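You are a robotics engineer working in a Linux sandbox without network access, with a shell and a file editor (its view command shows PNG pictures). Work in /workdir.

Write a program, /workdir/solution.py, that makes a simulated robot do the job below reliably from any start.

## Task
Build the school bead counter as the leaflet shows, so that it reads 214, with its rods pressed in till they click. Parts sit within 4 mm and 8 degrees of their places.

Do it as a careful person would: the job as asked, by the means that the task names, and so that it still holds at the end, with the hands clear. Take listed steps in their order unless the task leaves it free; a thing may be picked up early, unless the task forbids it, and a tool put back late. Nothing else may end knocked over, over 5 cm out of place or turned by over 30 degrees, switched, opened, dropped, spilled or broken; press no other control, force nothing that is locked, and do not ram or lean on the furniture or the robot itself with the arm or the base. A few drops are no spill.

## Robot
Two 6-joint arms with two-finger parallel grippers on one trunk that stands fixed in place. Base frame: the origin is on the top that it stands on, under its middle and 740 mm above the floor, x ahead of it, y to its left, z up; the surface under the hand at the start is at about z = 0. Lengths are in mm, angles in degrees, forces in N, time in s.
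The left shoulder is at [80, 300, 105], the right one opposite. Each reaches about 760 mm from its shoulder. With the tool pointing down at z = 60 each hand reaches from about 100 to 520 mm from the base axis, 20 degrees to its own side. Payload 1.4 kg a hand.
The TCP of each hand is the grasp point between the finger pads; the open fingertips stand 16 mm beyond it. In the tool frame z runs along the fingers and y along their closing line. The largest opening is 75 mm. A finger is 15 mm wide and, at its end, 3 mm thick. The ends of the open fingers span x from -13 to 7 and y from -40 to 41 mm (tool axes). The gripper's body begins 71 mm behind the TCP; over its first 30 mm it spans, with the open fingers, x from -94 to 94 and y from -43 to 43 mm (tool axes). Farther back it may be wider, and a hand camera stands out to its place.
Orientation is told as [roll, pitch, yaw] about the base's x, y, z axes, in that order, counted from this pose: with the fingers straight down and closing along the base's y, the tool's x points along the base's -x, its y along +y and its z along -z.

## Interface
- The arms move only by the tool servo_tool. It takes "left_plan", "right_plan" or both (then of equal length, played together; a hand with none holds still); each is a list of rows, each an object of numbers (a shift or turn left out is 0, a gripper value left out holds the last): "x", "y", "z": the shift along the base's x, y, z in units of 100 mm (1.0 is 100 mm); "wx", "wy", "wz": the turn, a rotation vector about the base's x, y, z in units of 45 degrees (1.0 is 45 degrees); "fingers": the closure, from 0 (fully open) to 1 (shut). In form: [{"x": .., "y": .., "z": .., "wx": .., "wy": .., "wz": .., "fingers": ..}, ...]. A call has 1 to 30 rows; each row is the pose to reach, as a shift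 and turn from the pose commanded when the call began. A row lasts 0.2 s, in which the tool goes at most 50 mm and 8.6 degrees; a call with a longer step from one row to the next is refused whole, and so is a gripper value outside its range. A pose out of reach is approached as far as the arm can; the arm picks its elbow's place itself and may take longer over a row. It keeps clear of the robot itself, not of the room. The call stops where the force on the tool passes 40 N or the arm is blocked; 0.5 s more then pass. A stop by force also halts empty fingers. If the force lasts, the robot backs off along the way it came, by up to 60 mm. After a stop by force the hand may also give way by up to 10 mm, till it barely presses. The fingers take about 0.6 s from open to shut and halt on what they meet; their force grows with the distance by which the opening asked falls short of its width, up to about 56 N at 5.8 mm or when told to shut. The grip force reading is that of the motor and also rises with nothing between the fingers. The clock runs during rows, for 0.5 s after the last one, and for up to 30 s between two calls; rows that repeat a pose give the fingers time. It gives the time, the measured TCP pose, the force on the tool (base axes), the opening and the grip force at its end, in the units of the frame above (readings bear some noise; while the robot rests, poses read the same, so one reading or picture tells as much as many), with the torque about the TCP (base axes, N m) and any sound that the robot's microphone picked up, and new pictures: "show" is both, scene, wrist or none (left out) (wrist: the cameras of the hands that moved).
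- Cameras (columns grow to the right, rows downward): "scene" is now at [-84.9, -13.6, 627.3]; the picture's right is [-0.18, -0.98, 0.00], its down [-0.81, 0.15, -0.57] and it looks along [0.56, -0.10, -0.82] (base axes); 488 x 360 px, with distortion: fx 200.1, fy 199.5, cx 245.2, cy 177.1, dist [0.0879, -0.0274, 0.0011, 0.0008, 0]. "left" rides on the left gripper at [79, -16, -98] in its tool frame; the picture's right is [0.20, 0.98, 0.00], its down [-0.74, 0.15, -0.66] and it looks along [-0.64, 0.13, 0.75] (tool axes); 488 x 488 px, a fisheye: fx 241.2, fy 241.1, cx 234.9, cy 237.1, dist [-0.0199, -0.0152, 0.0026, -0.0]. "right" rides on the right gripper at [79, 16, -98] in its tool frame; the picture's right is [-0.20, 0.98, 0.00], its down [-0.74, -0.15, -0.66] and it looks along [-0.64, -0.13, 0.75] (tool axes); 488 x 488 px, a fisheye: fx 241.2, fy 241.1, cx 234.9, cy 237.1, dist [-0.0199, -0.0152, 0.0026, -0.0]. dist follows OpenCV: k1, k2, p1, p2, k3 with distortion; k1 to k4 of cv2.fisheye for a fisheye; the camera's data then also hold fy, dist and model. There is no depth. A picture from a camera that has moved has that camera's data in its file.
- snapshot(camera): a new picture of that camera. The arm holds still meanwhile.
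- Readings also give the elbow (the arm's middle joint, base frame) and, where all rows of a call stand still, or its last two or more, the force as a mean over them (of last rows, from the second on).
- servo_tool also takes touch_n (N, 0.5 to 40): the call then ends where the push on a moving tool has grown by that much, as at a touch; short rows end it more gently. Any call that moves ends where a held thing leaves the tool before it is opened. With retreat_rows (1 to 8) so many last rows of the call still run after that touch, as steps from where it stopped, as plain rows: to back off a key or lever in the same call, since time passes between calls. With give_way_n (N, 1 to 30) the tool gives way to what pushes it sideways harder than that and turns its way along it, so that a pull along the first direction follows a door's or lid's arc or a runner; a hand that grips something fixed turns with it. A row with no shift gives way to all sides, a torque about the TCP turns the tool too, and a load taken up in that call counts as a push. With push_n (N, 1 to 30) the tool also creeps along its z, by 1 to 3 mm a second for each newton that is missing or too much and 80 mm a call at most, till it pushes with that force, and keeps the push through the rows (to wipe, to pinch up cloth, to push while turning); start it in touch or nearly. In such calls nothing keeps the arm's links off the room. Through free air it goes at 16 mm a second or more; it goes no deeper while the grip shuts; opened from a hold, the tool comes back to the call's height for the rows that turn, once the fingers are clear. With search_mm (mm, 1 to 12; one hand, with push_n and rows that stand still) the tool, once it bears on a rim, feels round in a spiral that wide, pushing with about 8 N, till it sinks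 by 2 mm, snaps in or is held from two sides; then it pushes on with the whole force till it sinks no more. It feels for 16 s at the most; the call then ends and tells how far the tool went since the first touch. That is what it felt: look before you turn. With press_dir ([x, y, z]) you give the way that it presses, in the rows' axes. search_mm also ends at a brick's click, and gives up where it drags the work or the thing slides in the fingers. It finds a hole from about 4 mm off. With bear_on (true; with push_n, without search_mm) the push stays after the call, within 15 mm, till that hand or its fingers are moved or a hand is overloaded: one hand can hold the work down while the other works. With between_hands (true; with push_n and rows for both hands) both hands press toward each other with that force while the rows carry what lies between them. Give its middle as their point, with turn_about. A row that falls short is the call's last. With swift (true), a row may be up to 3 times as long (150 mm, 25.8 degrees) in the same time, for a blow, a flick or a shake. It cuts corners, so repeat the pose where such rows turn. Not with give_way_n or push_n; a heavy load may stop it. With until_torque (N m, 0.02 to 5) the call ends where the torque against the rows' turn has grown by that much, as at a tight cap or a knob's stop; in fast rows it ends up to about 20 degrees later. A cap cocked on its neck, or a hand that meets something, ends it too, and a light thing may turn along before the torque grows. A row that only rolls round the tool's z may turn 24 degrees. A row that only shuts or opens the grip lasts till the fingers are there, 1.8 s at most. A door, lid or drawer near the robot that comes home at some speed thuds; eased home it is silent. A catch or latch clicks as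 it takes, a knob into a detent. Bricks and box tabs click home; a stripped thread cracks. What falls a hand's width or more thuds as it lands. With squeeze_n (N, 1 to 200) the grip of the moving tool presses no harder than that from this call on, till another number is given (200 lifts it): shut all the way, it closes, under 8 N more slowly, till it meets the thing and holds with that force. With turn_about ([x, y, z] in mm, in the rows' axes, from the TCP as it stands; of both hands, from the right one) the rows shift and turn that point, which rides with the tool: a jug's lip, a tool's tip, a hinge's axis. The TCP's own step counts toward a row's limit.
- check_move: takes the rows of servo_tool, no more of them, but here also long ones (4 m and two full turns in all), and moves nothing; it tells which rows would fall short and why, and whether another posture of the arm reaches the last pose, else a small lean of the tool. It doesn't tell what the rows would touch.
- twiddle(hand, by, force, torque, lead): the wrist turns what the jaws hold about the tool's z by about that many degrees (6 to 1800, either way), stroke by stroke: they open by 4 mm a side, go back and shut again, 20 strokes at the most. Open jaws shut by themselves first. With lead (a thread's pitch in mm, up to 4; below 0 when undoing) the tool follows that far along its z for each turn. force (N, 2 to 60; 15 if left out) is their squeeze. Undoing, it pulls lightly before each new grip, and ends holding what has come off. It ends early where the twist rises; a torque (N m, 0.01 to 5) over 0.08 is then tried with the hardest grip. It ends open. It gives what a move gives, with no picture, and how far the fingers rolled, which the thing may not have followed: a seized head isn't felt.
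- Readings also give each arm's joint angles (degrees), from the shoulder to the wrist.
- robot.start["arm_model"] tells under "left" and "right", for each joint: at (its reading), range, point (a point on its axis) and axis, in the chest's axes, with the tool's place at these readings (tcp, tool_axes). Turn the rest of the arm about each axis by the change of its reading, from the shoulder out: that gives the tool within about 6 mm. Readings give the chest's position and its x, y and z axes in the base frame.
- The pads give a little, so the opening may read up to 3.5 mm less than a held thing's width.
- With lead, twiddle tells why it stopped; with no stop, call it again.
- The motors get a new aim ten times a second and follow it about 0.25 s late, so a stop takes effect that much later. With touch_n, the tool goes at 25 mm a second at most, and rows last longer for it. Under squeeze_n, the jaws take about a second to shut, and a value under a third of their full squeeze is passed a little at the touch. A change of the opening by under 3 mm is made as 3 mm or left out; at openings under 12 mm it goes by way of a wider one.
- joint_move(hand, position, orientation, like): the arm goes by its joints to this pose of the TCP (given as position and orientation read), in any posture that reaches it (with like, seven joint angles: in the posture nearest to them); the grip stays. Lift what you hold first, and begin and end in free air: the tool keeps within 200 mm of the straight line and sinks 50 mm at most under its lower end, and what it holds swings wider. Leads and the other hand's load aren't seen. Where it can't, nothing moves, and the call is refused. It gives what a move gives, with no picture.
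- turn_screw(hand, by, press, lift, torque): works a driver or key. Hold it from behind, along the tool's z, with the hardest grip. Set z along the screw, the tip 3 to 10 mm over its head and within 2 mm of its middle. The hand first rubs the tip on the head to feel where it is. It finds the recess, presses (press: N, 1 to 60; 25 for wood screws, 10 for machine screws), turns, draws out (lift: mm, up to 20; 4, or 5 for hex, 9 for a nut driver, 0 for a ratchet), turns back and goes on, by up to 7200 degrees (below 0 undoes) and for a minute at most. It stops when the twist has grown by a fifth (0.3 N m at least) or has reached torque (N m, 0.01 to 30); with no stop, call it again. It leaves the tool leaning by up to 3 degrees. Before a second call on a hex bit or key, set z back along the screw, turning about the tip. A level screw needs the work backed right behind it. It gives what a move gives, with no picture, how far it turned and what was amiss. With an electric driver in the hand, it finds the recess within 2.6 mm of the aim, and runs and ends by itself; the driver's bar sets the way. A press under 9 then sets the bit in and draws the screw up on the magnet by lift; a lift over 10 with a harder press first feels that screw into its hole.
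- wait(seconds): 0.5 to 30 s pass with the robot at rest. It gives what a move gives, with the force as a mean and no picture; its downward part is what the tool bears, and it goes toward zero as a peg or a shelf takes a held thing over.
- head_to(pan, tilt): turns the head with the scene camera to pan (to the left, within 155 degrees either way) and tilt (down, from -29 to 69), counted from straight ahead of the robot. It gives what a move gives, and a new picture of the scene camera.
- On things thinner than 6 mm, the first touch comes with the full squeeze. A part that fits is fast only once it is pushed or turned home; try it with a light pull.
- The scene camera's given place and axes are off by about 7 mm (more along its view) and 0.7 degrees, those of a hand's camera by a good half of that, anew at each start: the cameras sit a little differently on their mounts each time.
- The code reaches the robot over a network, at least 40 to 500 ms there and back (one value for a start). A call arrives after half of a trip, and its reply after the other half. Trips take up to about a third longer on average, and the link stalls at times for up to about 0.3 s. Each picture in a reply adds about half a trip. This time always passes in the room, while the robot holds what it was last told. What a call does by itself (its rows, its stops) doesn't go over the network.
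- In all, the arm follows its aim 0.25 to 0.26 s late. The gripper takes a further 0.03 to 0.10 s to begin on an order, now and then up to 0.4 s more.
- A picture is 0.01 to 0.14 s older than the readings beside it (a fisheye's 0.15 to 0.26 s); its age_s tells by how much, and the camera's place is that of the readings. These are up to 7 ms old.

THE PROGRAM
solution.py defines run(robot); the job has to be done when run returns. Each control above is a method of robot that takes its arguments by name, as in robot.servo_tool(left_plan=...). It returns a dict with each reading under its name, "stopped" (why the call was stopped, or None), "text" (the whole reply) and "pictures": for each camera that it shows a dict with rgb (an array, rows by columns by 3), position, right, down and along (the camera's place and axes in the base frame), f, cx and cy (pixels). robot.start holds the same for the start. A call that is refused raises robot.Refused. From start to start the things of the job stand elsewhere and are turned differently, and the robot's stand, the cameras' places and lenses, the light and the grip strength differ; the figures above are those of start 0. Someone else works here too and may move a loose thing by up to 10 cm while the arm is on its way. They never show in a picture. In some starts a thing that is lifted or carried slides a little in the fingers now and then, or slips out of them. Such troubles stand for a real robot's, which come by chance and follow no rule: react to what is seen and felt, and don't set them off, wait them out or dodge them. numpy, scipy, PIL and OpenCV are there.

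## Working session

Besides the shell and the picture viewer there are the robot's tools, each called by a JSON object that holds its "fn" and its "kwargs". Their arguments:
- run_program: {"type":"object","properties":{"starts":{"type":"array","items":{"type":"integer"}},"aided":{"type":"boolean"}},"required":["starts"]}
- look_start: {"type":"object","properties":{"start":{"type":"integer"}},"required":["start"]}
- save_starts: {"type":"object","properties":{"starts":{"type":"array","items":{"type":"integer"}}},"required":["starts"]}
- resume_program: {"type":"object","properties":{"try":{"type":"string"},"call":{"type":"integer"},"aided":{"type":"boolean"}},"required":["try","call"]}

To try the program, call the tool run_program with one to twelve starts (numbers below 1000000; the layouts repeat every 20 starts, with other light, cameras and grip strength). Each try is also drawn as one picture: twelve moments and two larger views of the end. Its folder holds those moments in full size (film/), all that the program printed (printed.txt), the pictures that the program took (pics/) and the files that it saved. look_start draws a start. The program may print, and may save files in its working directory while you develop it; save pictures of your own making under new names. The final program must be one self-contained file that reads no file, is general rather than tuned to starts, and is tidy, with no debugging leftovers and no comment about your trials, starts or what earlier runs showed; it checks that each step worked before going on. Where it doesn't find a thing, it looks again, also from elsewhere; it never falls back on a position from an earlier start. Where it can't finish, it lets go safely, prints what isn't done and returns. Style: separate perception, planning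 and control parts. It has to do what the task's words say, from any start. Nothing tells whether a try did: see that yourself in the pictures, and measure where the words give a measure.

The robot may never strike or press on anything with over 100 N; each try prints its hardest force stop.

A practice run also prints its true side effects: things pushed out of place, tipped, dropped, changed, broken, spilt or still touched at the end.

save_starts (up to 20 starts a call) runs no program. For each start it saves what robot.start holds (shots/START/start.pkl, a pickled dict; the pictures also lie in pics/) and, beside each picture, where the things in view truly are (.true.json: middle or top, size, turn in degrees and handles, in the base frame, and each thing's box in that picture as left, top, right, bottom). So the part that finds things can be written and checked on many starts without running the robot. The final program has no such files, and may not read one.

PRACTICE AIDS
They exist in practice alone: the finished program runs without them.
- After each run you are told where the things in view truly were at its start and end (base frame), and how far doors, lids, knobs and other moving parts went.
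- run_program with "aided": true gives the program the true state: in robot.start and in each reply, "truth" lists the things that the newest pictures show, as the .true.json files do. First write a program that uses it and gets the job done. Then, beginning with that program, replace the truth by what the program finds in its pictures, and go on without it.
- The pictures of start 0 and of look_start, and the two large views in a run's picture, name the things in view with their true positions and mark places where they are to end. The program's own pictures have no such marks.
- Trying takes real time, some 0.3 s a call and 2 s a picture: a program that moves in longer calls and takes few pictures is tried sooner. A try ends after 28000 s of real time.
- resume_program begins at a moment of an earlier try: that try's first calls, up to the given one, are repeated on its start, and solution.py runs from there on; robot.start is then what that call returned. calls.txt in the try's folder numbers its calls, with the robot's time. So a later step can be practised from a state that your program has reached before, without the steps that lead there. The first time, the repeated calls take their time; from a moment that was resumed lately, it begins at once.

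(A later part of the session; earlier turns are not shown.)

```bash
cd /workdir; cat src/10_geometry.py src/20_parts.py
```

```text
"""Builds the school bead counter so that it reads 214.

The program has four parts:
  models      the arms' kinematics and errors, and the shapes of the parts;
  perception  finds the parts and fits their outlines, which also calibrates arms and cameras;
  planning    chooses grips and ways that are within reach and clear of other things;
  control     moves the hands and runs the leaflet's steps, checking each one.
Lengths are in mm, angles in degrees, forces in N; poses are 4 x 4 matrices.
"""
import functools
import itertools

import cv2
import numpy as np
from scipy import ndimage

# ======================================================================================
# Geometry
# ======================================================================================

EX, EY, EZ = np.eye(3)
TOOL_DOWN = np.diag([-1.0, 1.0, -1.0])
WIDEST = 75.0


def unit(v):
    return v / (np.linalg.norm(v, axis=-1, keepdims=True) + 1e-12)


def wrap(angle):
    return (angle + 180.0) % 360.0 - 180.0


def rotation(turn):
    """The rotation matrix of a rotation vector in degrees."""
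    return cv2.Rodrigues(np.radians(np.asarray(turn, float)))[0]


def turn_of(matrix):
    """The rotation vector, in degrees, of a rotation matrix."""
    skew = np.array([matrix[2, 1] - matrix[1, 2], matrix[0, 2] - matrix[2, 0], matrix[1, 0] - matrix[0, 1]])
    return unit(skew) * np.degrees(np.arctan2(np.linalg.norm(skew), np.trace(matrix[:3, :3]) - 1))


def turn_between(a, b):
    """The shortest rotation vector that takes direction a to direction b."""
    axis = np.cross(a, b)
    return unit(axis) * np.degrees(np.arctan2(np.linalg.norm(axis), np.dot(a, b)))


def frame(position=(0, 0, 0), axes=np.eye(3)):
    pose = np.eye(4)
    pose[:3, :3], pose[:3, 3] = axes, position
    return pose


def flat_frame(position, heading=0.0):
    return frame(position, rotation(EZ * heading))


def inverse(pose):
    return frame(-pose[:3, :3].T @ pose[:3, 3], pose[:3, :3].T)


def apply(pose, points):
    return np.asarray(points, float) @ pose[:3, :3].T + pose[:3, 3]


def shifted(pose, shift):
    return frame(pose[:3, 3] + shift, pose[:3, :3])


def between(a, b, share):
    """The pose a share of the straight way from pose a to pose b."""
    turn = turn_of(b[:3, :3] @ a[:3, :3].T)
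    return frame(a[:3, 3] + share * (b[:3, 3] - a[:3, 3]), rotation(share * turn) @ a[:3, :3])


def gap_between(a, b):
    """The distance and the angle from pose a to pose b."""
    return np.linalg.norm(b[:3, 3] - a[:3, 3]), np.linalg.norm(turn_of(b[:3, :3] @ a[:3, :3].T))


def bearing(v):
    return np.degrees(np.arctan2(v[1], v[0]))


def direction(heading):
    return rotation(EZ * heading) @ EX


def attitude(heading, lean):
    """Tool axes with a level closing line and the fingers leaning from straight down toward heading."""
    return rotation(EZ * heading) @ rotation(-EY * lean) @ TOOL_DOWN


def ring(radius, z, count):
    angles = np.linspace(0, 2 * np.pi, count, endpoint=False)
    return np.c_[radius * np.cos(angles), radius * np.sin(angles), np.full(count, float(z))]


def motions(twists, point):
    """How a point moves with each of the twists: 3 x n."""
    return twists[:3] + np.cross(twists[3:].T, point).T


def shift_twists(axes):
    """The twists (6 x n, about the base frame's origin) of 1 mm along each of the axes (n x 3)."""
    return np.vstack([axes.T, np.zeros_like(axes.T)])


def turn_twists(axes, points):
    """The twists of one degree about each of the axes through the points."""
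    return np.radians(np.vstack([np.cross(points, axes).T, axes.T]))


# ======================================================================================
# Models: what is believed about arms, cameras and parts
# ======================================================================================

class Belief:
    """One Gaussian over all errors of arms and cameras and all poses of parts."""

    def __init__(self):
        self.mean = np.zeros(0)
        self.cov = np.zeros((0, 0))

    def add(self, sigma):
        block = np.arange(len(sigma)) + len(self.mean)
        self.mean = np.pad(self.mean, (0, len(sigma)))
        self.cov = np.pad(self.cov, (0, len(sigma)))
        self.loosen(block, sigma)
        return block

    def fade(self, block, keep, sigma):
        """Keeps only a share of what is known about a block and makes up the rest with sigma."""
        self.mean[block] *= keep
        self.cov[block, :] *= keep
        self.cov[:, block] *= keep
        self.loosen(block, np.sqrt(1 - keep ** 2) * np.asarray(sigma))

    def loosen(self, block, sigma, ways=None):
        """Adds doubt of sigma along each entry of a block, or else along each column of ways."""
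        modes = (np.eye(len(block)) if ways is None else ways) * sigma
        self.cov[np.ix_(block, block)] += modes @ modes.T

    def freeze(self, block):
        """Takes the present values of a block as exact."""
        self.correct(self.save(), np.eye(len(self.mean))[block], np.zeros(len(block)), np.full(len(block), 1e6))

    def save(self):
        return self.mean.copy(), self.cov.copy()

    def restore(self, saved):
        self.mean, self.cov = saved[0].copy(), saved[1].copy()

    def correct(self, prior, jacobian, miss, weight):
        """One iteration of a Kalman update of the saved prior; miss is measured less predicted."""
        mean, cov = prior
        used = np.flatnonzero(np.abs(jacobian).sum(0))
        jacobian = jacobian[:, used]
        information = jacobian.T @ (jacobian * weight[:, None])
        pull = jacobian.T @ (weight * (miss + jacobian @ (self.mean - mean)[used]))
        gain = cov[:, used] @ np.linalg.inv(np.eye(len(used)) + information @ cov[np.ix_(used, used)])
        self.mean = mean + gain @ pull
        cov = cov - gain @ information @ cov[used, :]
        self.cov = (cov + cov.T) / 2


class Kinematics:
    """Closed-form kinematics of one arm: a turning foot, three pitch joints, a side joint and a roll."""
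    SHOULDER = np.array([20.0, 0.0, 105.0])
    UPPER_ARM = np.array([0.0, 0.0, 264.0])
    FOREARM = np.array([-60.0, 0.0, 245.0])
    WRIST = np.array([0.0, 0.0, 74.0])
    HAND = np.array([-44.0, 0.0, -165.5])
    LOW = np.array([-145.0, -88.0, 28.0, -88.0, -88.0, -118.0])
    HIGH = np.array([145.0, 118.0, 175.0, 88.0, 88.0, 118.0])

    def __init__(self, foot):
        self.foot = np.array([foot[0], foot[1], 0.0])

    def chain(self, joints):
        """The tool's pose, and a point on and the direction of each joint's axis."""
        yaw = rotation(EZ * joints[0])
        upper, fore, wrist = (yaw @ rotation(EY * pitch) for pitch in np.cumsum(joints[1:4]))
        shoulder = self.foot + yaw @ self.SHOULDER
        elbow = shoulder + upper @ self.UPPER_ARM
        knuckle = elbow + fore @ self.FOREARM
        centre = knuckle + wrist @ self.WRIST
        side = wrist @ TOOL_DOWN @ rotation(EX * joints[4])
        roll = side @ rotation(EZ * joints[5])
        points = np.array([self.foot, shoulder, elbow, knuckle, centre, centre])
        axes = np.array([EZ, yaw[:, 1], yaw[:, 1], yaw[:, 1], side[:, 0], side[:, 2]])
        return frame(centre + roll @ self.HAND, roll @ TOOL_DOWN), points, axes

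    def joints(self, pose):
        """Joint angles for a pose; beyond the arm's reach the elbow comes out straight."""
        roll = pose[:3, :3] @ TOOL_DOWN
        centre = pose[:3, 3] - roll @ self.HAND - self.foot
        yaw = bearing(centre)
        local = rotation(-EZ * yaw) @ roll
        pitch = np.degrees(np.arctan2(local[0, 2], local[2, 2]))
        span = rotation(-EZ * yaw) @ centre + rotation(EY * pitch) @ self.WRIST - self.SHOULDER
        upper, fore, reach = (np.linalg.norm(v) for v in (self.UPPER_ARM, self.FOREARM, span))
        bend = np.arccos(np.clip((reach ** 2 - upper ** 2 - fore ** 2) / (2 * upper * fore), -1, 1))
        lead = np.arctan2(fore * np.sin(bend), upper + fore * np.cos(bend))
        shoulder = np.degrees(np.arctan2(span[0], span[2]) - lead)
        elbow = np.degrees(bend - np.arctan2(self.FOREARM[0], self.FOREARM[2]))
        return np.array([yaw, shoulder, elbow, wrap(pitch + 180 - shoulder - elbow),
                         np.degrees(np.arcsin(np.clip(-local[1, 2], -1, 1))), bearing(local[1, 1::-1])])

    def margin(self, joints):
        """Degrees left to the nearest joint limit."""
        return min((joints - self.LOW).min(), (self.HIGH - joints).min())


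class Arm:
    """Where a hand truly is, given its readings: joint offsets, sag, play and a constant shift."""
    OFFSET_SIGMA = np.array([0.8, 1.2, 1.2, 3.0, 3.0, 2.5])
    SLACK_SIGMA = np.array([0.07, 0.07, 0.1, 0.15, 0.15, 0.15])
    SAG = np.array([0.1, 0.1, 0.3])
    SAG_SIGMA = np.array([0.08, 0.12, 0.3])
    LINK_WEIGHTS = np.array([14.0, 10.0, 13.0])
    PLAY = 0.13

    def __init__(self, belief, side, foot, reading):
        self.belief, self.side = belief, side
        self.kinematics = Kinematics(foot)
        self.foot = self.kinematics.foot
        self.offset = belief.add(self.OFFSET_SIGMA)
        self.slack = belief.add(self.SLACK_SIGMA)
        self.sag = belief.add(self.SAG_SIGMA)
        self.play = belief.add([0.08])
        self.shift = belief.add([12.0, 12.0, 8.0])
        self.reading = reading
        self.opening = WIDEST
        self.load = None
        self.swing = 0.0
        self._joints = self.kinematics.joints(reading)

    def moved_to(self, reading):
        """Takes a new reading; what was known of the passing errors fades with the way gone."""
        joints = self.kinematics.joints(reading)
        travel = joints - self._joints
        self.swing = np.clip(self.swing + travel[0] / self.PLAY, -1, 1)
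        self.belief.fade(self.slack, np.exp(-np.abs(travel).max() / 25), self.SLACK_SIGMA)
        self.reading, self._joints = reading, joints

    def _loads(self, joints):
        """Gravity's torque (N m) on the three pitch joints."""
        tool, points, axes = self.kinematics.chain(joints)
        out = np.cross(axes[1], EZ)
        reach = np.append(points[1:4] @ out, tool[:3, 3] @ out) / 1000
        middles = (reach[:-1] + reach[1:]) / 2
        return np.array([self.LINK_WEIGHTS[i:] @ (middles[i:] - reach[i]) for i in range(3)])

    def _joint_errors(self, joints):
        mean = self.belief.mean
        errors = mean[self.offset] + mean[self.slack]
        errors[0] -= (self.PLAY + mean[self.play][0]) * self.swing
        errors[1:4] += (self.SAG + mean[self.sag]) * self._loads(joints)
        return errors

    def pose(self):
        joints = self._joints + self._joint_errors(self._joints)
        return shifted(self.kinematics.chain(joints)[0], self.belief.mean[self.shift])

    def twists(self):
        """How the true pose changes with each entry of the belief."""
        _, points, axes = self.kinematics.chain(self._joints + self._joint_errors(self._joints))
        turns = turn_twists(axes, points + self.belief.mean[self.shift])
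        twists = np.zeros((6, len(self.belief.mean)))
        twists[:, self.offset] = twists[:, self.slack] = turns
        twists[:, self.sag] = turns[:, 1:4] * self._loads(self._joints)
        twists[:, self.play] = -turns[:, :1] * self.swing
        twists[:, self.shift] = shift_twists(np.eye(3))
        return twists

    def joints_for(self, pose):
        """The joint readings at which the hand truly has this pose."""
        joints = self.kinematics.joints(shifted(pose, -self.belief.mean[self.shift]))
        return joints - self._joint_errors(joints)

    def reading_for(self, pose):
        return self.kinematics.chain(self.joints_for(pose))[0]

    def margin(self, pose):
        """Degrees left to the nearest joint limit at this true pose."""
        joints = self.kinematics.joints(shifted(pose, -self.belief.mean[self.shift]))
        return self.kinematics.margin(joints - self.belief.mean[self.offset])


class Body:
    """A rigid thing whose pose, in its parent's frame or else the base frame, is part of the belief."""

    def __init__(self, belief, pose=np.eye(4), sigma=np.zeros(6), parent=None):
        self.belief = belief
        self.block = belief.add(np.zeros(6))
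        self.origin, self.parent, self.pivot = pose, parent, np.zeros(3)
        self.loosen(sigma)

    def place(self, pose, sigma, parent=None, pivot=(0, 0, 0)):
        """Starts anew from this pose in the parent's frame."""
        self.origin, self.parent, self.pivot = pose, parent, np.asarray(pivot, float)
        self.belief.fade(self.block, 0.0, np.zeros(6))
        self.loosen(sigma)

    def loosen(self, sigma):
        """Adds doubt: three shifts along the body's axes, and three turns about them through its pivot."""
        axes = self.local_pose()[:3, :3].T
        turns = np.vstack([np.radians(np.cross(self.pivot @ axes, axes)).T, axes.T])
        self.belief.loosen(self.block, np.asarray(sigma, float), np.hstack([shift_twists(axes), turns]))

    def local_pose(self):
        change = self.belief.mean[self.block]
        return frame(self.origin[:3, 3] + change[:3], rotation(change[3:]) @ self.origin[:3, :3])

    def pose(self):
        return self.local_pose() if self.parent is None else self.parent.pose() @ self.local_pose()

    def position(self):
        return self.pose()[:3, 3]

    def twists(self):
        if self.parent is None:
            axes, twists = np.eye(3), np.zeros((6, len(self.belief.mean)))
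        else:
            axes, twists = self.parent.pose()[:3, :3].T, self.parent.twists()
        twists[:, self.block] = np.hstack([shift_twists(axes), turn_twists(axes, self.position())])
        return twists


SIDES = ((EX, EY), (-EX, EY), (EY, EX), (-EY, EX))


def straight_edge(start, end, outward, spacing, trim=2.0):
    """Outline samples along a straight edge: rows of point, tangent and outward direction."""
    start, end = np.asarray(start, float), np.asarray(end, float)
    along = unit(end - start)
    count = max(2, int(np.linalg.norm(end - start) / spacing))
    points = np.linspace(start + trim * along, end - trim * along, count)
    return np.stack(np.broadcast_arrays(points, along, np.asarray(outward, float)), axis=1)


def round_edge(centre, radius, count):
    """Outline samples round a level circle."""
    outward = ring(1, 0, count)
    return np.stack([centre + radius * outward, np.cross(EZ, outward), outward], axis=1)


def silhouette(cloud, eye, angles, first=EZ):
    """Outline samples of a convex cloud of points, at these angles from the direction first."""
    sight = unit(cloud.mean(0) - eye)
    across = unit(np.cross(sight, first + 1e-6))
    outward = np.outer(np.cos(np.radians(angles)), np.cross(across, sight)) + np.outer(np.sin(np.radians(angles)), across)
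    rays = (cloud - eye) / ((cloud - eye) @ sight)[:, None]
    return np.stack([cloud[np.argmax(rays @ outward.T, axis=0)], np.cross(sight, outward), outward], axis=1)


def side_angle(half, out, eye):
    """The angle (rad) under which the height of a box's side shows from eye; below 0 where it faces away."""
    sight = eye - half * (out + EZ)
    return 2 * half[2] * (sight @ out) / (sight @ sight)


def top_edges(half, eye, spacing):
    """Outline samples of a box's top, without the edges whose side is seen as a mere sliver."""
    return [straight_edge(half * (out + EZ - along), half * (out + EZ + along), out, spacing)
            for out, along in SIDES if not -0.003 < side_angle(half, out, eye) < 0.014]


class Solid:
    """A box or cylinder at a fixed pose, for tests of clearance and of sight."""

    def __init__(self, pose, half, is_round=False):
        self.pose, self.half, self.is_round = pose, np.asarray(half, float), is_round
        self._inverse = inverse(pose)

    def distance(self, points):
        local = np.abs(apply(self._inverse, points))
        if self.is_round:
            beyond = np.stack([np.hypot(local[..., 0], local[..., 1]), local[..., 2]], -1) - self.half[1:]
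        else:
            beyond = local - self.half
        return np.linalg.norm(np.maximum(beyond, 0), axis=-1) + np.minimum(beyond.max(-1), 0)

    def hides(self, eye, points, margin):
        """Which points lie behind or in this solid, widened sideways by margin, as seen from eye."""
        eye, points = apply(self._inverse, eye), apply(self._inverse, points)
        half, rays = self.half + margin * np.array([1, 1, 0.3]), points - eye + 1e-9
        near, far = (-half - eye) / rays, (half - eye) / rays
        enter, leave = np.minimum(near, far).max(-1), np.maximum(near, far).min(-1)
        if self.is_round:
            square = np.sum(rays[..., :2] ** 2, -1)
            nearest = -(rays[..., :2] @ eye[:2]) / square
            chord = np.sqrt(np.maximum(nearest ** 2 + (half[0] ** 2 - eye[:2] @ eye[:2]) / square, 0))
            enter, leave = np.maximum(enter, nearest - chord), np.minimum(leave, nearest + chord)
        return (enter < leave) & (enter < 1) & (leave > 0)


class Part(Body):
    """A body with a shape: a box or an upright cylinder about its own origin.

    known tells that it has had a place, lost that this place is in doubt. swell is how far outside
    the shape its edges show in pictures, stray_merit what an edge counts that doesn't bound its
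    colour, and spine is half the line along which it can be gripped.
    Fingers come at it with one of its OPENINGS. It is pushed PROBE deep toward its seat, and is in
    once it gets deeper than ENTERED.
    """
    name = "part"
    half = np.zeros(3)
    spine = np.zeros(3)
    is_round = False
    colour = None
    stray_merit = 0.0
    least_support = 0.5
    edge_sigma = 0.6
    SWELL_SIGMA = [0.3]

    def __init__(self, belief, parent=None):
        super().__init__(belief, parent=parent)
        self.swell = belief.add(self.SWELL_SIGMA)
        self.known, self.lost = False, True

    def loosen(self, sigma):
        super().loosen(np.multiply(sigma, [1, 1, 1, 1, 1, not self.is_round]))

    def is_held(self):
        return isinstance(self.parent, Arm)

    def root(self):
        """The part that this one stands in or on, or else this part itself."""
        return self.parent.root() if isinstance(self.parent, Part) else self

    def outline(self, eye):
        """Samples of the edges that show from eye, in the part's own frame."""
        raise NotImplementedError

    def solids(self):
        return [Solid(self.pose(), self.half, self.is_round)]

    def covers(self, point, margin=0.0):
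        """Whether the point lies under or over the part."""
        return bool(np.all(np.abs(apply(inverse(self.pose()), point))[:2] < self.half[:2] + margin))

    def heading(self):
        return bearing(self.pose()[:3, 0])

    def underside(self):
        return apply(self.pose(), -self.half[2] * EZ)


COLUMNS = (("red", 2), ("yellow", 1), ("green", 4))


class Base(Part):
    """The wooden base with its three holes, which are counted along its x.

    sense is positive once its labels have shown that x runs from the hundreds to the units.
    """
    name = "base"
    half = np.array([100.0, 40.0, 15.0])
    least_support = 0.68
    PITCH = 60.0
    HOLE_DEPTH = 20.0

    def __init__(self, belief):
        super().__init__(belief)
        self.rods = [None, None, None]
        self.stacks = [[], [], []]
        self.sense = 0.0

    def mouth(self, hole):
        """The middle of a hole's mouth in the base's frame."""
        return np.array([(hole - 1) * self.PITCH, 0.0, self.half[2]])

    def hole_of(self, column):
        return column if self.sense > 0 else 2 - column

    def place_for(self, part, hole=1):
        """Where the middle of a further rod, bead or rail belongs, in the base's frame."""
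        if isinstance(part, Bead):
            return self.mouth(hole) + (2 * len(self.stacks[hole]) + 1) * part.half[2] * EZ
        foot = self.mouth(hole) - self.HOLE_DEPTH * EZ
        return foot + (part.half[2] if isinstance(part, Rod) else 2 * Rod.half[2] + part.half[2] - part.SOCKET_DEPTH) * EZ

    def attach(self, part, hole):
        part.place(frame(self.place_for(part, hole)), part.SEATED_SIGMA, self, -part.half[2] * EZ)
        part.lost = False
        if isinstance(part, Bead):
            self.stacks[hole].append(part)
        elif isinstance(part, Rod):
            self.rods[hole] = part

    def detach(self, part):
        self.rods = [None if rod is part else rod for rod in self.rods]
        self.stacks = [[bead for bead in stack if bead is not part] for stack in self.stacks]

    def outline(self, eye):
        holes = [round_edge(self.mouth(i) - 1.4 * EZ, 5.4, 12) for i in range(3) if self.rods[i] is None]
        return np.vstack(top_edges(self.half, eye, 5.0) + holes)


class Rod(Part):
    name = "rod"
    half = np.array([5.0, 5.0, 75.0])
    spine = 72 * EZ
    is_round = True
    least_support = 0.45
    OPENINGS, PROBE, ENTERED = (34,), 13.0, 4.0
    HELD_SIGMA = np.array([0.8, 0.3, 1.5, 0.5, 0.7, 0.0])
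    SEATED_SIGMA = np.array([0.2, 0.2, 0.3, 0.7, 0.7, 0.0])
    _END = np.vstack([ring(4.3, 75.0, 36), ring(5.0, 74.3, 36)])

    def outline(self, eye):
        facing = unit(eye * [1, 1, 0])
        sine = min(0.9, self.half[0] / np.hypot(*eye[:2]))
        edges = []
        for sign in (1, -1):
            out = facing * sine + sign * np.cross(EZ, facing) * np.sqrt(1 - sine ** 2)
            edges.append(straight_edge(5 * out - 74 * EZ, 5 * out + 74 * EZ, out, 3.0))
            edges.append(silhouette(sign * self._END, eye, np.linspace(-45, 45, 7), sign * EZ))
        return np.vstack(edges)


class Bead(Part):
    half = np.array([17.0, 17.0, 6.5])
    is_round = True
    least_support = 0.45
    edge_sigma = 1.2
    OPENINGS, PROBE, ENTERED = (50, 44), 15.0, 7.5
    HELD_SIGMA = np.array([1.2, 0.4, 1.5, 0.7, 2.0, 0.0])
    SEATED_SIGMA = np.array([0.8, 0.8, 0.5, 0.5, 0.5, 0.0])
    _HULL = np.vstack([ring(13.6 + 3.2 * np.cos(angle), sign * (3.3 + 3.2 * np.sin(angle)), 72)
                       for sign in (1, -1) for angle in np.linspace(0, np.pi / 2, 5)])

    def __init__(self, belief, colour):
        super().__init__(belief)
        self.colour, self.name = colour, colour + " bead"

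    @property
    def stray_merit(self):
        return 0.7 * self.is_held()

    def outline(self, eye):
        """The silhouette; from close by also the near rims of the top and of the hole, as the top mirrors the room."""
        edges = [silhouette(self._HULL, eye, np.arange(0, 360, 7.5))]
        for radius, z, count in ((15.9, 5.55, 30), (5.6, 6.0, 24)) if self.is_held() else ():
            rim = round_edge(z * EZ, radius, count)
            edges.append(rim[rim[:, 2] @ unit(eye * [1, 1, 0]) > radius / 28])
        return np.vstack(edges)


class Rail(Part):
    name = "rail"
    half = np.array([82.5, 13.0, 9.0])
    spine = 72 * EX
    colour = "blue"
    stray_merit = 0.7
    OPENINGS, PROBE, ENTERED = (50, 40, 34), 12.0, 6.0
    HELD_SIGMA = np.array([1.5, 0.4, 1.5, 0.7, 2.0, 0.7])
    SEATED_SIGMA = np.array([2.0, 2.0, 3.0, 1.5, 2.0, 1.0])
    ROUNDING = 0.4
    SOCKET_DEPTH = 10.0

    def outline(self, eye):
        """The edges of the top, and the lower edges of the sides that show broadly: at a slant these mirror the room."""
        edges, half = [], self.half - self.ROUNDING
        for out, along in SIDES:
            middle = half * (out + EZ)
            edges.append(straight_edge(middle - half * along, middle + half * along, out, 2.0 + 2.0 * along[0]))
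            if side_angle(half, out, eye) > 0.025:
                middle = half * (out - EZ)
                edges.append(straight_edge(middle - half * along, middle + half * along, out, 3.0 + 3.0 * along[0]))
        return np.vstack(edges)


class Tray(Part):
    """A white tray with a low rim."""
    colour = "white"
    least_support = 0.6
    FLOOR = 4.0

    def __init__(self, belief, name, length, width):
        super().__init__(belief)
        self.name, self.half = name, np.array([length, width, 13.0]) / 2

    def outline(self, eye):
        edges = []
        for out, along in SIDES:
            middle = self.half * (out + EZ)
            if (eye - middle) @ out < 0.2 * eye[2]:
                edges.append(straight_edge(middle - self.half * along, middle + self.half * along, out, 8.0, 14.0))
        return np.vstack(edges)

    def solids(self):
        return [Solid(self.pose() @ frame((self.half - 2.0) * out), self.half * (1 - np.abs(out)) + 2.0 * np.abs(out))
                for out in (EX, -EX, EY, -EY)]


class Holder(Part):
    """The block in the rod tray in which the rods stand."""
    name = "rod holder"
    half = np.array([75.0, 15.0, 13.0])
    least_support = 0.4
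    OFF_MIDDLE = 40.0
    PITCH = 55.0
    HOLE_DEPTH = 24.0

    def __init__(self, belief, tray):
        super().__init__(belief, tray)
        self.rods = [None, None, None]

    def mouth(self, hole):
        return np.array([(hole - 1) * self.PITCH, 0.0, self.half[2]])

    def attach(self, rod, hole):
        rod.place(frame(self.mouth(hole) + (rod.half[2] - self.HOLE_DEPTH) * EZ), [0.4, 0.4, 0.3, 0.8, 0.8, 0.0], self, -rod.half * EZ)
        self.rods[hole] = rod

    def detach(self, part):
        self.rods = [None if rod is part else rod for rod in self.rods]

    def outline(self, eye):
        return np.vstack(top_edges(self.half, eye, 5.0))


class Fingers(Part):
    """The two fingers of a hand, which show where its camera sits relative to them."""
    colour = "dark"
    FRONT = np.array([[5.0, 3.2, 16.0], [5.1, 7.9, -11.0], [5.2, 21.9, -45.0]])
    BACK = np.array([[-6.9, 0.1, 16.0], [-41.3, 1.9, -22.0]])
    SWELL_SIGMA = [0.05]

    def _both(self, points):
        return [(points + EY * self.parent.opening / 2) * [1, sign, 1] for sign in (1, -1)]

    def outline(self, eye):
        edges = []
        for front, back in zip(self._both(self.FRONT), self._both(self.BACK)):
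            out = EY * np.sign(front[0, 1])
            edges += [straight_edge(a, b, out, 2.0) for a, b in zip(front, front[1:])]
            edges.append(straight_edge(back[0], back[1], -out, 2.5, 4.0))
            edges.append(straight_edge(front[0] * [1, 0, 1] + back[0] * EY, front[0], EZ, 0.7, 0.6))
        return np.vstack(edges)

    def hulls(self):
        """Convex clouds of points that together cover the gripper, in the tool's frame."""
        levels = [np.array([[x, y, z] for x in (back, 5.5) for y in (0.0, thick)])
                  for z, back, thick in ((16.3, -7.3, 3.3), (-11.0, -32.0, 8.0), (-53.0, -72.0, 25.0), (-66.0, -88.0, 25.0))]
        pieces = [piece for a, b in zip(levels, levels[1:]) for piece in self._both(np.vstack([a, b]))]
        rack = np.array(list(itertools.product((-92.0, 7.0), (-42.0, 42.0), (-63.0, -92.0))))
        return pieces + [rack, np.array(list(itertools.product((-70.0, -15.0), (-30.0, 30.0), (-85.0, -170.0))))]
```

```bash
cd /workdir; cat src/40_planning.py
```

```text
# ======================================================================================
# Planning
# ======================================================================================

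CRUISE = 205.0
LEAST_MARGIN = 2.5


def spheres_along(start, end, radius, spacing):
    """Rows of x, y, z and radius."""
    count = int(np.ceil(np.linalg.norm(np.subtract(end, start)) / spacing)) + 1
    return np.c_[np.linspace(start, end, count), np.full(count, float(radius))]


def moved_spheres(pose, spheres):
    return np.c_[apply(pose, spheres[:, :3]), spheres[:, 3]]


@functools.lru_cache(maxsize=None)
def gripper_spheres(side, opening):
    """Spheres that cover the fingers, their rack, the motors and the camera, in the tool's frame."""
    spheres = []
    for z, radius in ((14.3, 1.7), (9, 2.2), (3, 2.8), (-4, 3.4), (-13, 4.5), (-25, 7), (-40, 10), (-55, 12.5)):
        back = -7 - 0.92 * (16 - z)
        for y in (opening / 2 + radius, -opening / 2 - radius):
            spheres.append(spheres_along([5 - radius, y, z], [back + radius, y, z], radius, 2 * radius + 2))
    spheres += [spheres_along([-81, y, -69], [-8, y, -69], 13, 20) for y in (-30, -10, 10, 30)]
    spheres.append(spheres_along([-44, 0, -115], [-44, 0, -170], 40, 30))
    spheres.append(spheres_along([10, 0, -120], [70, 0, -120], 15, 15))
    spheres.append([[-95, 0, -172, 44], [86, 18 if side == "right" else -18, -112, 30]])
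    return np.vstack(spheres)


def link_spheres(arm, pose):
    """Spheres that cover the upper arm, the forearm and the wrist."""
    points = arm.kinematics.chain(arm.kinematics.joints(pose))[1]
    return np.vstack([spheres_along(points[i], points[i + 1], radius, 35)[1:] for i, radius in ((1, 36), (2, 45), (3, 45))])


def part_spheres(part):
    """Spheres that about cover a part, in its own frame."""
    return spheres_along(-part.spine, part.spine, part.half[1], 2 * part.half[1])


def clearance(spheres, solids, enough=30.0):
    """The least gap between spheres and solids, but no more than enough."""
    centres, radii = spheres[:, :3], spheres[:, 3]
    low, high = (centres - radii[:, None]).min(0), (centres + radii[:, None]).max(0)
    for solid in solids:
        middle = solid.pose[:3, 3]
        if np.linalg.norm(np.clip(middle, low, high) - middle) < np.linalg.norm(solid.half) + enough:
            enough = min(enough, (solid.distance(centres) - radii).min())
    return enough


def hold_at(lean, point, tool_point):
    """The pose in the tool's frame of a level part that has its point at tool_point."""
    axes = attitude(0, lean).T
    return frame(tool_point - axes @ point, axes)


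def low_hold(lean, point, floor_gap):
    """The hold with the fingertips over this point of a part's underside, floor_gap above it."""
    x = np.clip(lean / 10 - 1, -4, 2)
    sink = max((corner - x) * np.sin(np.radians(lean)) for corner in (-7, 5))
    return hold_at(lean, point + (floor_gap + sink) * EZ, np.array([x, 0.0, 16.0]))


def ways_to_hold(part):
    """The holds that suit a part, each with its merit."""
    if isinstance(part, Rod):
        return [(hold_at(lean, (75 - depth) * EZ, -2 * EX), -0.5 * abs(lean - 12) - 0.2 * (depth - 30))
                for lean in (9, 13, 17, 21, 25) for depth in (30, 42)]
    if isinstance(part, Bead):
        return [(low_hold(lean, -6.5 * EZ, 2.5), -0.2 * abs(lean - 22))
                for lean in (-40, -25, -10, 5, 15, 20, 25, 30, 35, 40)]
    return [(low_hold(lean, np.array([x, 0.0, -9.0]), 5.0), -0.08 * abs(lean - 18) - 0.07 * abs(x))
            for lean in (-35, -28, -20, -12, 0, 12, 20, 28, 35) for x in (0, -25, 25, -50, 50)]


def symmetries(part):
    """The turns that leave a part as it is."""
    return [flat_frame(np.zeros(3), spin) for spin in range(0, 360, 15 if part.is_round else 180)]


class Seat:
    """Where a part is to go: at a pose in a body's frame it just touches, and from there it sinks by depth."""
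    tilts = (0,)

    def __init__(self, body, local, depth=0.0, hole=None):
        self.body, self.local, self.depth, self.hole = body, local, depth, hole

    def pose(self, gap=0.0):
        return self.body.pose() @ self.local @ frame(gap * EZ)

    def gap(self, part):
        return apply(inverse(self.pose()), part.position())[2]

    def rods(self):
        """The rods that a part touches on its way in."""
        return [self.body] if isinstance(self.body, Rod) else []


class RailSeat(Seat):
    """The rail's seat on the tops of the three rods, wherever these lean."""
    tilts = (0, -3, 3, -6, 6)

    def __init__(self, base):
        super().__init__(base, None, Rail.SOCKET_DEPTH, 1)

    def pose(self, gap=0.0):
        tops = np.array([apply(rod.pose(), Rod.half[2] * EZ) for rod in self.rods()])
        return flat_frame(tops.mean(0) + (Rail.half[2] + gap) * EZ, bearing(tops[2] - tops[0]))

    def rods(self):
        return self.body.rods


class Grip:
    """A way to pick a part up; it follows the part as more is learnt about its place."""
    depth = 0.0

    def __init__(self, arm, part, tool, opening, score):
        self.arm, self.part, self.tool, self.opening, self.score = arm, part, tool, opening, score

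    def pose(self, gap=0.0):
        return shifted(self.part.pose() @ self.tool, gap * EZ)


class Drag(Grip):
    """A way to draw a bead along the table: the shut fingertips start just over its hole and go PRESS deeper."""
    TIP = np.array(list(itertools.product((-7.0, 5.0), (-3.2, 3.2), (16.0,))))
    PRESS = 7.0

    def __init__(self, arm, bead, axes, way):
        heights = self.TIP @ axes[2]
        corner = self.TIP[heights < heights.min() + 1.5].mean(0)
        pose = frame(bead.position() + (bead.half[2] + 2.0) * EZ - axes @ corner, axes)
        super().__init__(arm, bead, inverse(bead.pose()) @ pose, 0, 0.0)
        self.way = way


class Stance:
    """A way to bring a held part to a seat; it follows both the seat and the part's place in the fingers."""

    def __init__(self, arm, seat, turn, score):
        self.arm, self.part, self.seat, self.depth, self.turn, self.score = arm, arm.load, seat, seat.depth, turn, score

    def pose(self, gap=0.0):
        return self.seat.pose(gap) @ self.turn @ inverse(self.part.local_pose())

    def end(self):
        """The middle of the part's underside, in the tool's frame."""
        return apply(inverse(self.arm.pose()), self.part.underside())


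class Planner:
    """Offers grips, stances, lookouts and routes; it shuns poses like those that failed or have been looked from."""
    POLE = Solid(frame([5.0, 0.0, 0.0]), [50.0, 50.0, 700.0], True)
    TABLE = Solid(frame(-50 * EZ), [900.0, 900.0, 50.0])
    EYE = np.array([79.0, 0.0, -98.0])
    LEAST_GAP = -1.0

    def __init__(self, scene, arms):
        self.scene, self.arms = scene, arms
        self.feet = {arm: [Solid(frame(arm.foot + z * EZ), [radius, radius, 50.0], True) for z, radius in ((0, 40), (100, 55))]
                     for arm in arms}
        self.fixtures = sum(self.feet.values(), [self.POLE])
        self.generator = np.random.default_rng(1)
        self.failed_at, self.looked_from = [], []

    @staticmethod
    def _dislike(arm, pose, history):
        gaps = [gap_between(pose, other) for owner, other in history if owner is arm]
        return sum(8 * max(0.0, 1 - distance / 80 - angle / 40) for distance, angle in gaps)

    def _room(self, arm, pose, opening, solids):
        """How far the gripper keeps from the robot, and the links from the robot and the solids."""
        gripper = moved_spheres(pose, gripper_spheres(arm.side, opening))
        foreign = [solid for solid in self.fixtures if solid not in self.feet[arm]]
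        return min(clearance(gripper, self.fixtures), clearance(link_spheres(arm, pose), foreign + solids))

    # ---- Grips and stances

    def _rate(self, arm, part, pose, rise, opening, solids):
        """How good a pose is for gripping or releasing a part at the foot of a way up; -inf where it won't do."""
        margin = arm.margin(pose)
        if margin >= LEAST_MARGIN:
            margin = min(margin, arm.margin(shifted(pose, rise * EZ)))
        if margin < LEAST_MARGIN:
            return -np.inf
        spheres = moved_spheres(pose, gripper_spheres(arm.side, opening))
        closing = [moved_spheres(pose, gripper_spheres(arm.side, width)) for width in np.arange(2 * part.half[1], opening, 6)]
        swept = np.vstack([spheres + [0, 0, height, 0] for height in (0, 4, 10, 20, 35, 55, 80, 110)] + closing)
        gap = clearance(swept[swept[:, 2] < CRUISE], solids, 10.0)
        room = self._room(arm, pose, opening, solids) if gap >= self.LEAST_GAP else 0.0
        if room < 8:
            return -np.inf
        twist = np.abs(arm.kinematics.joints(pose)[4:]).sum()
        return min(margin, 9) + gap + 3 * min(gap - 3, 0) + room / 4 - twist / 18 - self._dislike(arm, pose, self.failed_at)

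    def _turns(self, arm, part, hold, seat):
        """Yields the score and the turn of each way to bring a part, so held, to a seat."""
        solids, deepest, underside = self.scene.obstacles(part), seat.pose(-seat.depth), -part.half[2] * EZ
        for spin, tilt in itertools.product(symmetries(part), seat.tilts):
            turn = frame(underside, rotation(EX * tilt)) @ frame(-underside) @ spin
            score = self._rate(arm, part, deepest @ turn @ inverse(hold), seat.depth + 7, part.OPENINGS[-1], solids)
            if score > -np.inf:
                yield score - abs(tilt), turn

    def stances(self, arm, seat):
        """The ways to bring what an arm holds to the seat."""
        return [Stance(arm, seat, turn, score) for score, turn in self._turns(arm, arm.load, arm.load.local_pose(), seat)]

    def grips(self, part, seats, at=None):
        """Yields the grips on a part (as it lies, or at another pose) that can bring it to one of the seats."""
        at, solids = part.pose() if at is None else at, self.scene.obstacles(part)
        rise = 38.0 if isinstance(part, Rod) else 20.0
        for arm, (hold, merit) in itertools.product(self.arms, ways_to_hold(part)):
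            onward = [score for seat in seats for score, _ in self._turns(arm, part, hold, seat)]
            for turn in symmetries(part) if onward else []:
                tool = turn @ inverse(hold)
                score, opening = max((self._rate(arm, part, at @ tool, rise, opening, solids) + 0.6 * opening, opening)
                                     for opening in part.OPENINGS)
                if score > -np.inf:
                    yield Grip(arm, part, tool, opening, score + merit + max(onward) + 3.0 * (arm is self.arms[0]))

    def _ways_out(self, bead):
        """The few best straight ways along which a bead can slide to a roomier place."""
        def room(way):
            spheres = moved_spheres(shifted(bead.pose(), way), part_spheres(bead))
            return clearance(spheres, self.fixtures, 100.0) / 3 + clearance(spheres, solids, 20.0) - np.linalg.norm(way) / 15

        def is_free(way):
            gaps = [clearance(spheres_along(start, start + share * way, bead.half[0], 5.0), solids, 3.0) for share in (0, 1)]
            return gaps[1] > gaps[0] - 1 and 112 < start[0] + way[0] < 340

        start, solids = bead.position(), self.scene.obstacles(bead) + self.scene.hems
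        ways = [length * direction(heading) for length in (25, 50, 75, 100) for heading in range(0, 360, 15)]
        return sorted((way for way in ways if room(way) > room(0 * way) + 3 and is_free(way)), key=room)[:-7:-1]

    def drags(self, part):
        """Yields ways to drag a bead out of a place that is too tight for a grip."""
        solids = self.scene.obstacles(part) + self.scene.hems + [self.TABLE]
        attitudes = [attitude(heading, lean) @ rotation(EZ * roll)
                     for heading in range(0, 360, 20) for lean in (20, 32, 44) for roll in range(0, 360, 30)]
        for rank, way in enumerate(self._ways_out(part) if isinstance(part, Bead) else []):
            for arm, axes in itertools.product(self.arms, attitudes):
                drag = Drag(arm, part, axes, way)
                scores = (self._rate(arm, part, shifted(drag.pose(-4.0), share * way), 20.0, 0, solids) for share in (0, 0.5, 1))
                scores = list(itertools.takewhile(np.isfinite, scores))
                if len(scores) == 3:
                    drag.score = min(scores) - rank
                    yield drag

    def free_depth(self, stance, most):
        """How far, up to most, a stance can be followed down with the fingers open."""
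        spheres = gripper_spheres(stance.arm.side, stance.part.OPENINGS[-1])
        depth, solids = stance.depth, self.scene.obstacles()
        while depth + 5 <= most:
            pose = stance.pose(-depth - 5)
            if clearance(np.vstack([moved_spheres(pose, spheres), link_spheres(stance.arm, pose)]), solids) < 6:
                break
            depth += 5
        return depth

    # ---- Places to put a part down

    def resting_places(self, part):
        """Seats where a part can wait: free holes of the holder for a rod, else roomy spots on the table or in a tray."""
        scene = self.scene
        if isinstance(part, Rod):
            return [Seat(scene.holder, frame(scene.holder.mouth(hole) + Rod.half[2] * EZ), Holder.HOLE_DEPTH, hole)
                    for hole in range(3) if scene.holder.rods[hole] is None]
        solids, places = scene.obstacles(part) + scene.hems + self.fixtures, []
        for x, y, heading in itertools.product(range(120, 341, 20), range(-400, 301, 20), range(0, 1 if part.is_round else 180, 30)):
            pose = flat_frame([x, y, scene.floor([x, y, 0]) + part.half[2]], heading)
            room = clearance(moved_spheres(pose, part_spheres(part)), solids)
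            if room > 10:
                places.append((np.hypot(x - 250, y / 2) - 4 * room, pose))
        seats = []
        for _, pose in sorted(places, key=lambda place: place[0]):
            if all(np.dot(gap_between(pose, seat.local), [1, 1]) > 55 for seat in seats):
                seats.append(Seat(scene.table, pose))
        return seats

    def relay_places(self, part, seat):
        """A few resting places at which a part can be gripped anew so that it reaches the seat."""
        handy = (place for place in self.resting_places(part)[:15] if any(self.grips(part, [seat], place.pose(-place.depth))))
        return list(itertools.islice(handy, 4))

    # ---- Places to look from and to rest

    def lookouts(self, arm, target, facing=None):
        """Yields the score and the pose of views of a target, or of its side that faces a given way."""
        azimuth, solids = bearing(target - arm.foot), self.scene.obstacles()
        for turn, lean, back in itertools.product(range(-60, 61, 15), (20, 27, 34), (-40, 0, 50, 100, 160, 220)):
            position = target - back * direction(azimuth + turn)
            pose = frame([*position[:2], CRUISE + 10], attitude(azimuth + turn, lean))
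            if arm.margin(pose) > 5 and self._room(arm, pose, WIDEST, solids) > 25:
                sight = apply(pose, self.EYE) - target
                score = -abs(back - 50) / 30 if facing is None else 7000 * (sight @ facing) / (sight @ sight)
                yield score - abs(turn) / 25 - lean / 10 - self._dislike(arm, pose, self.failed_at + self.looked_from), pose

    @staticmethod
    def home(arm):
        azimuth = 40 * np.sign(arm.foot[1])
        return frame(arm.foot + 280 * direction(azimuth) + 230 * EZ, attitude(azimuth, 25))

    @staticmethod
    def search_points(near):
        """Points that cover the table, the nearest first."""
        points = [np.array([x, y, 0.0]) for x in (170, 330) for y in range(-520, 400, 170)]
        return sorted(points, key=lambda point: np.linalg.norm(point - near))

    # ---- Routes

    def column(self, arm, pose):
        """Poses from this one up to cruising height, leaning and moving outward as far as the wrist and the foot need."""
        def merit(option):
            return min(arm.margin(option), LEAST_MARGIN) + min(self._room(arm, option, WIDEST, []), room) / 3

        out, room = direction(bearing(pose[:3, 3] - arm.foot)), min(self._room(arm, pose, WIDEST, []), 15.0)
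        poses, count = [pose], int(np.ceil((CRUISE - pose[2, 3]) / 18))
        for _ in range(count):
            position, axes = poses[-1][:3, 3] + (CRUISE - pose[2, 3]) / count * EZ, poses[-1][:3, :3]
            options = [frame(position + reach * out, rotation(np.cross(out, EZ) * lean) @ axes)
                       for reach in ((0, 10, 20) if len(poses) > 1 else (0,)) for lean in range(8)]
            best = next((option for option in options if merit(option) > LEAST_MARGIN + room / 3 - 0.3), None)
            best = max(options, key=merit) if best is None else best
            if arm.margin(best) < min(1.0, arm.margin(pose)):
                break
            poses.append(best)
        return poses

    @staticmethod
    def leg(arm, start, goal, steps=None):
        """Poses from start to goal along a line that is straight in the joints."""
        a, b = arm.kinematics.joints(start), arm.kinematics.joints(goal)
        steps = steps or int(np.ceil(np.abs(b - a).max() / 4)) + 1
        return [arm.kinematics.chain(joints)[0] for joints in np.linspace(a, b, steps + 1)]

    def trial_route(self, arm, pose, leeway):
        """Readings along a rough way to a pose and round it, both as the arm reads it and as it truly lies."""
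        down = self.column(arm, pose)[::-1]
        route = self.leg(arm, self.column(arm, arm.pose())[-1], down[0], 8) + down[2:-1:2] + [pose]
        readings = [arm.reading_for(step) for step in route]
        return readings + [shifted(middle, leeway * way) for middle in (readings[-1], pose) for way in (EX, EY, -EX, -EY)]

    def _spheres(self, arm, pose):
        """Spheres round the gripper and its load, with the tool at this pose."""
        spheres = moved_spheres(pose, gripper_spheres(arm.side, round(arm.opening)))
        if arm.load:
            spheres = np.vstack([spheres, moved_spheres(pose @ arm.load.local_pose(), part_spheres(arm.load))])
        return spheres

    def _vias(self, arm, start, goal):
        """Poses high over the table by way of which a route may go."""
        azimuths = sorted(bearing(pose[:3, 3] - arm.foot) for pose in (start, goal))
        farthest, vias = max(start[0, 3], goal[0, 3], 330.0) + 25, []
        for _ in range(150):
            azimuth, radius, z, lean = self.generator.uniform([azimuths[0] - 20, 150, CRUISE, 18],
                                                              [azimuths[1] + 20, 440, CRUISE + 45, 34])
            pose = frame(arm.foot + radius * direction(azimuth) + z * EZ, attitude(azimuth, lean))
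            if pose[0, 3] < farthest and arm.margin(pose) > 5:
                vias.append(pose)
        return vias[:30]

    def cruise(self, arm, start, goal):
        """Legs of poses that lead from one high pose to another, or None."""
        other = next(other for other in self.arms if other is not arm)
        others = np.vstack([self._spheres(other, other.pose()), link_spheres(other, other.pose())])
        solids = self.scene.obstacles() + [self.POLE] + self.feet[other]
        nodes = [start, goal] + self._vias(arm, start, goal)
        joints = [arm.kinematics.joints(pose) for pose in nodes]
        lowest = min(CRUISE, start[2, 3], goal[2, 3]) - 32

        def room(poses):
            hand = np.vstack([self._spheres(arm, pose) for pose in poses])
            spheres = np.vstack([hand] + [link_spheres(arm, pose) for pose in poses])
            large = spheres[spheres[:, 3] > 12]
            apart = np.linalg.norm(large[:, None, :3] - others[:, :3], axis=2) - large[:, 3:] - others[:, 3]
            return min(clearance(spheres, solids), clearance(hand, self.feet[arm]), apart.min() - 15,
                       min(pose[2, 3] for pose in poses) - lowest)

        def length(path):
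            return sum(np.linalg.norm(joints[b] - joints[a]) + 15 for a, b in zip(path, path[1:]))

        leg_room = functools.lru_cache(maxsize=None)(lambda a, b: room(self.leg(arm, nodes[a], nodes[b])))
        paths = [(0, *vias, 1) for count in range(3) for vias in itertools.permutations(range(2, len(nodes)), count)]
        paths.sort(key=length)
        most = min(room([start]), room([goal]))
        for wanted in (min(22.0, most - 3), min(12.0, most - 8), min(4.0, most - 12)):
            for path in paths:
                if all(leg_room(a, b) > wanted for a, b in zip(path, path[1:])):
                    return [self.leg(arm, nodes[a], nodes[b])[1:] for a, b in zip(path, path[1:])]
        return None
```

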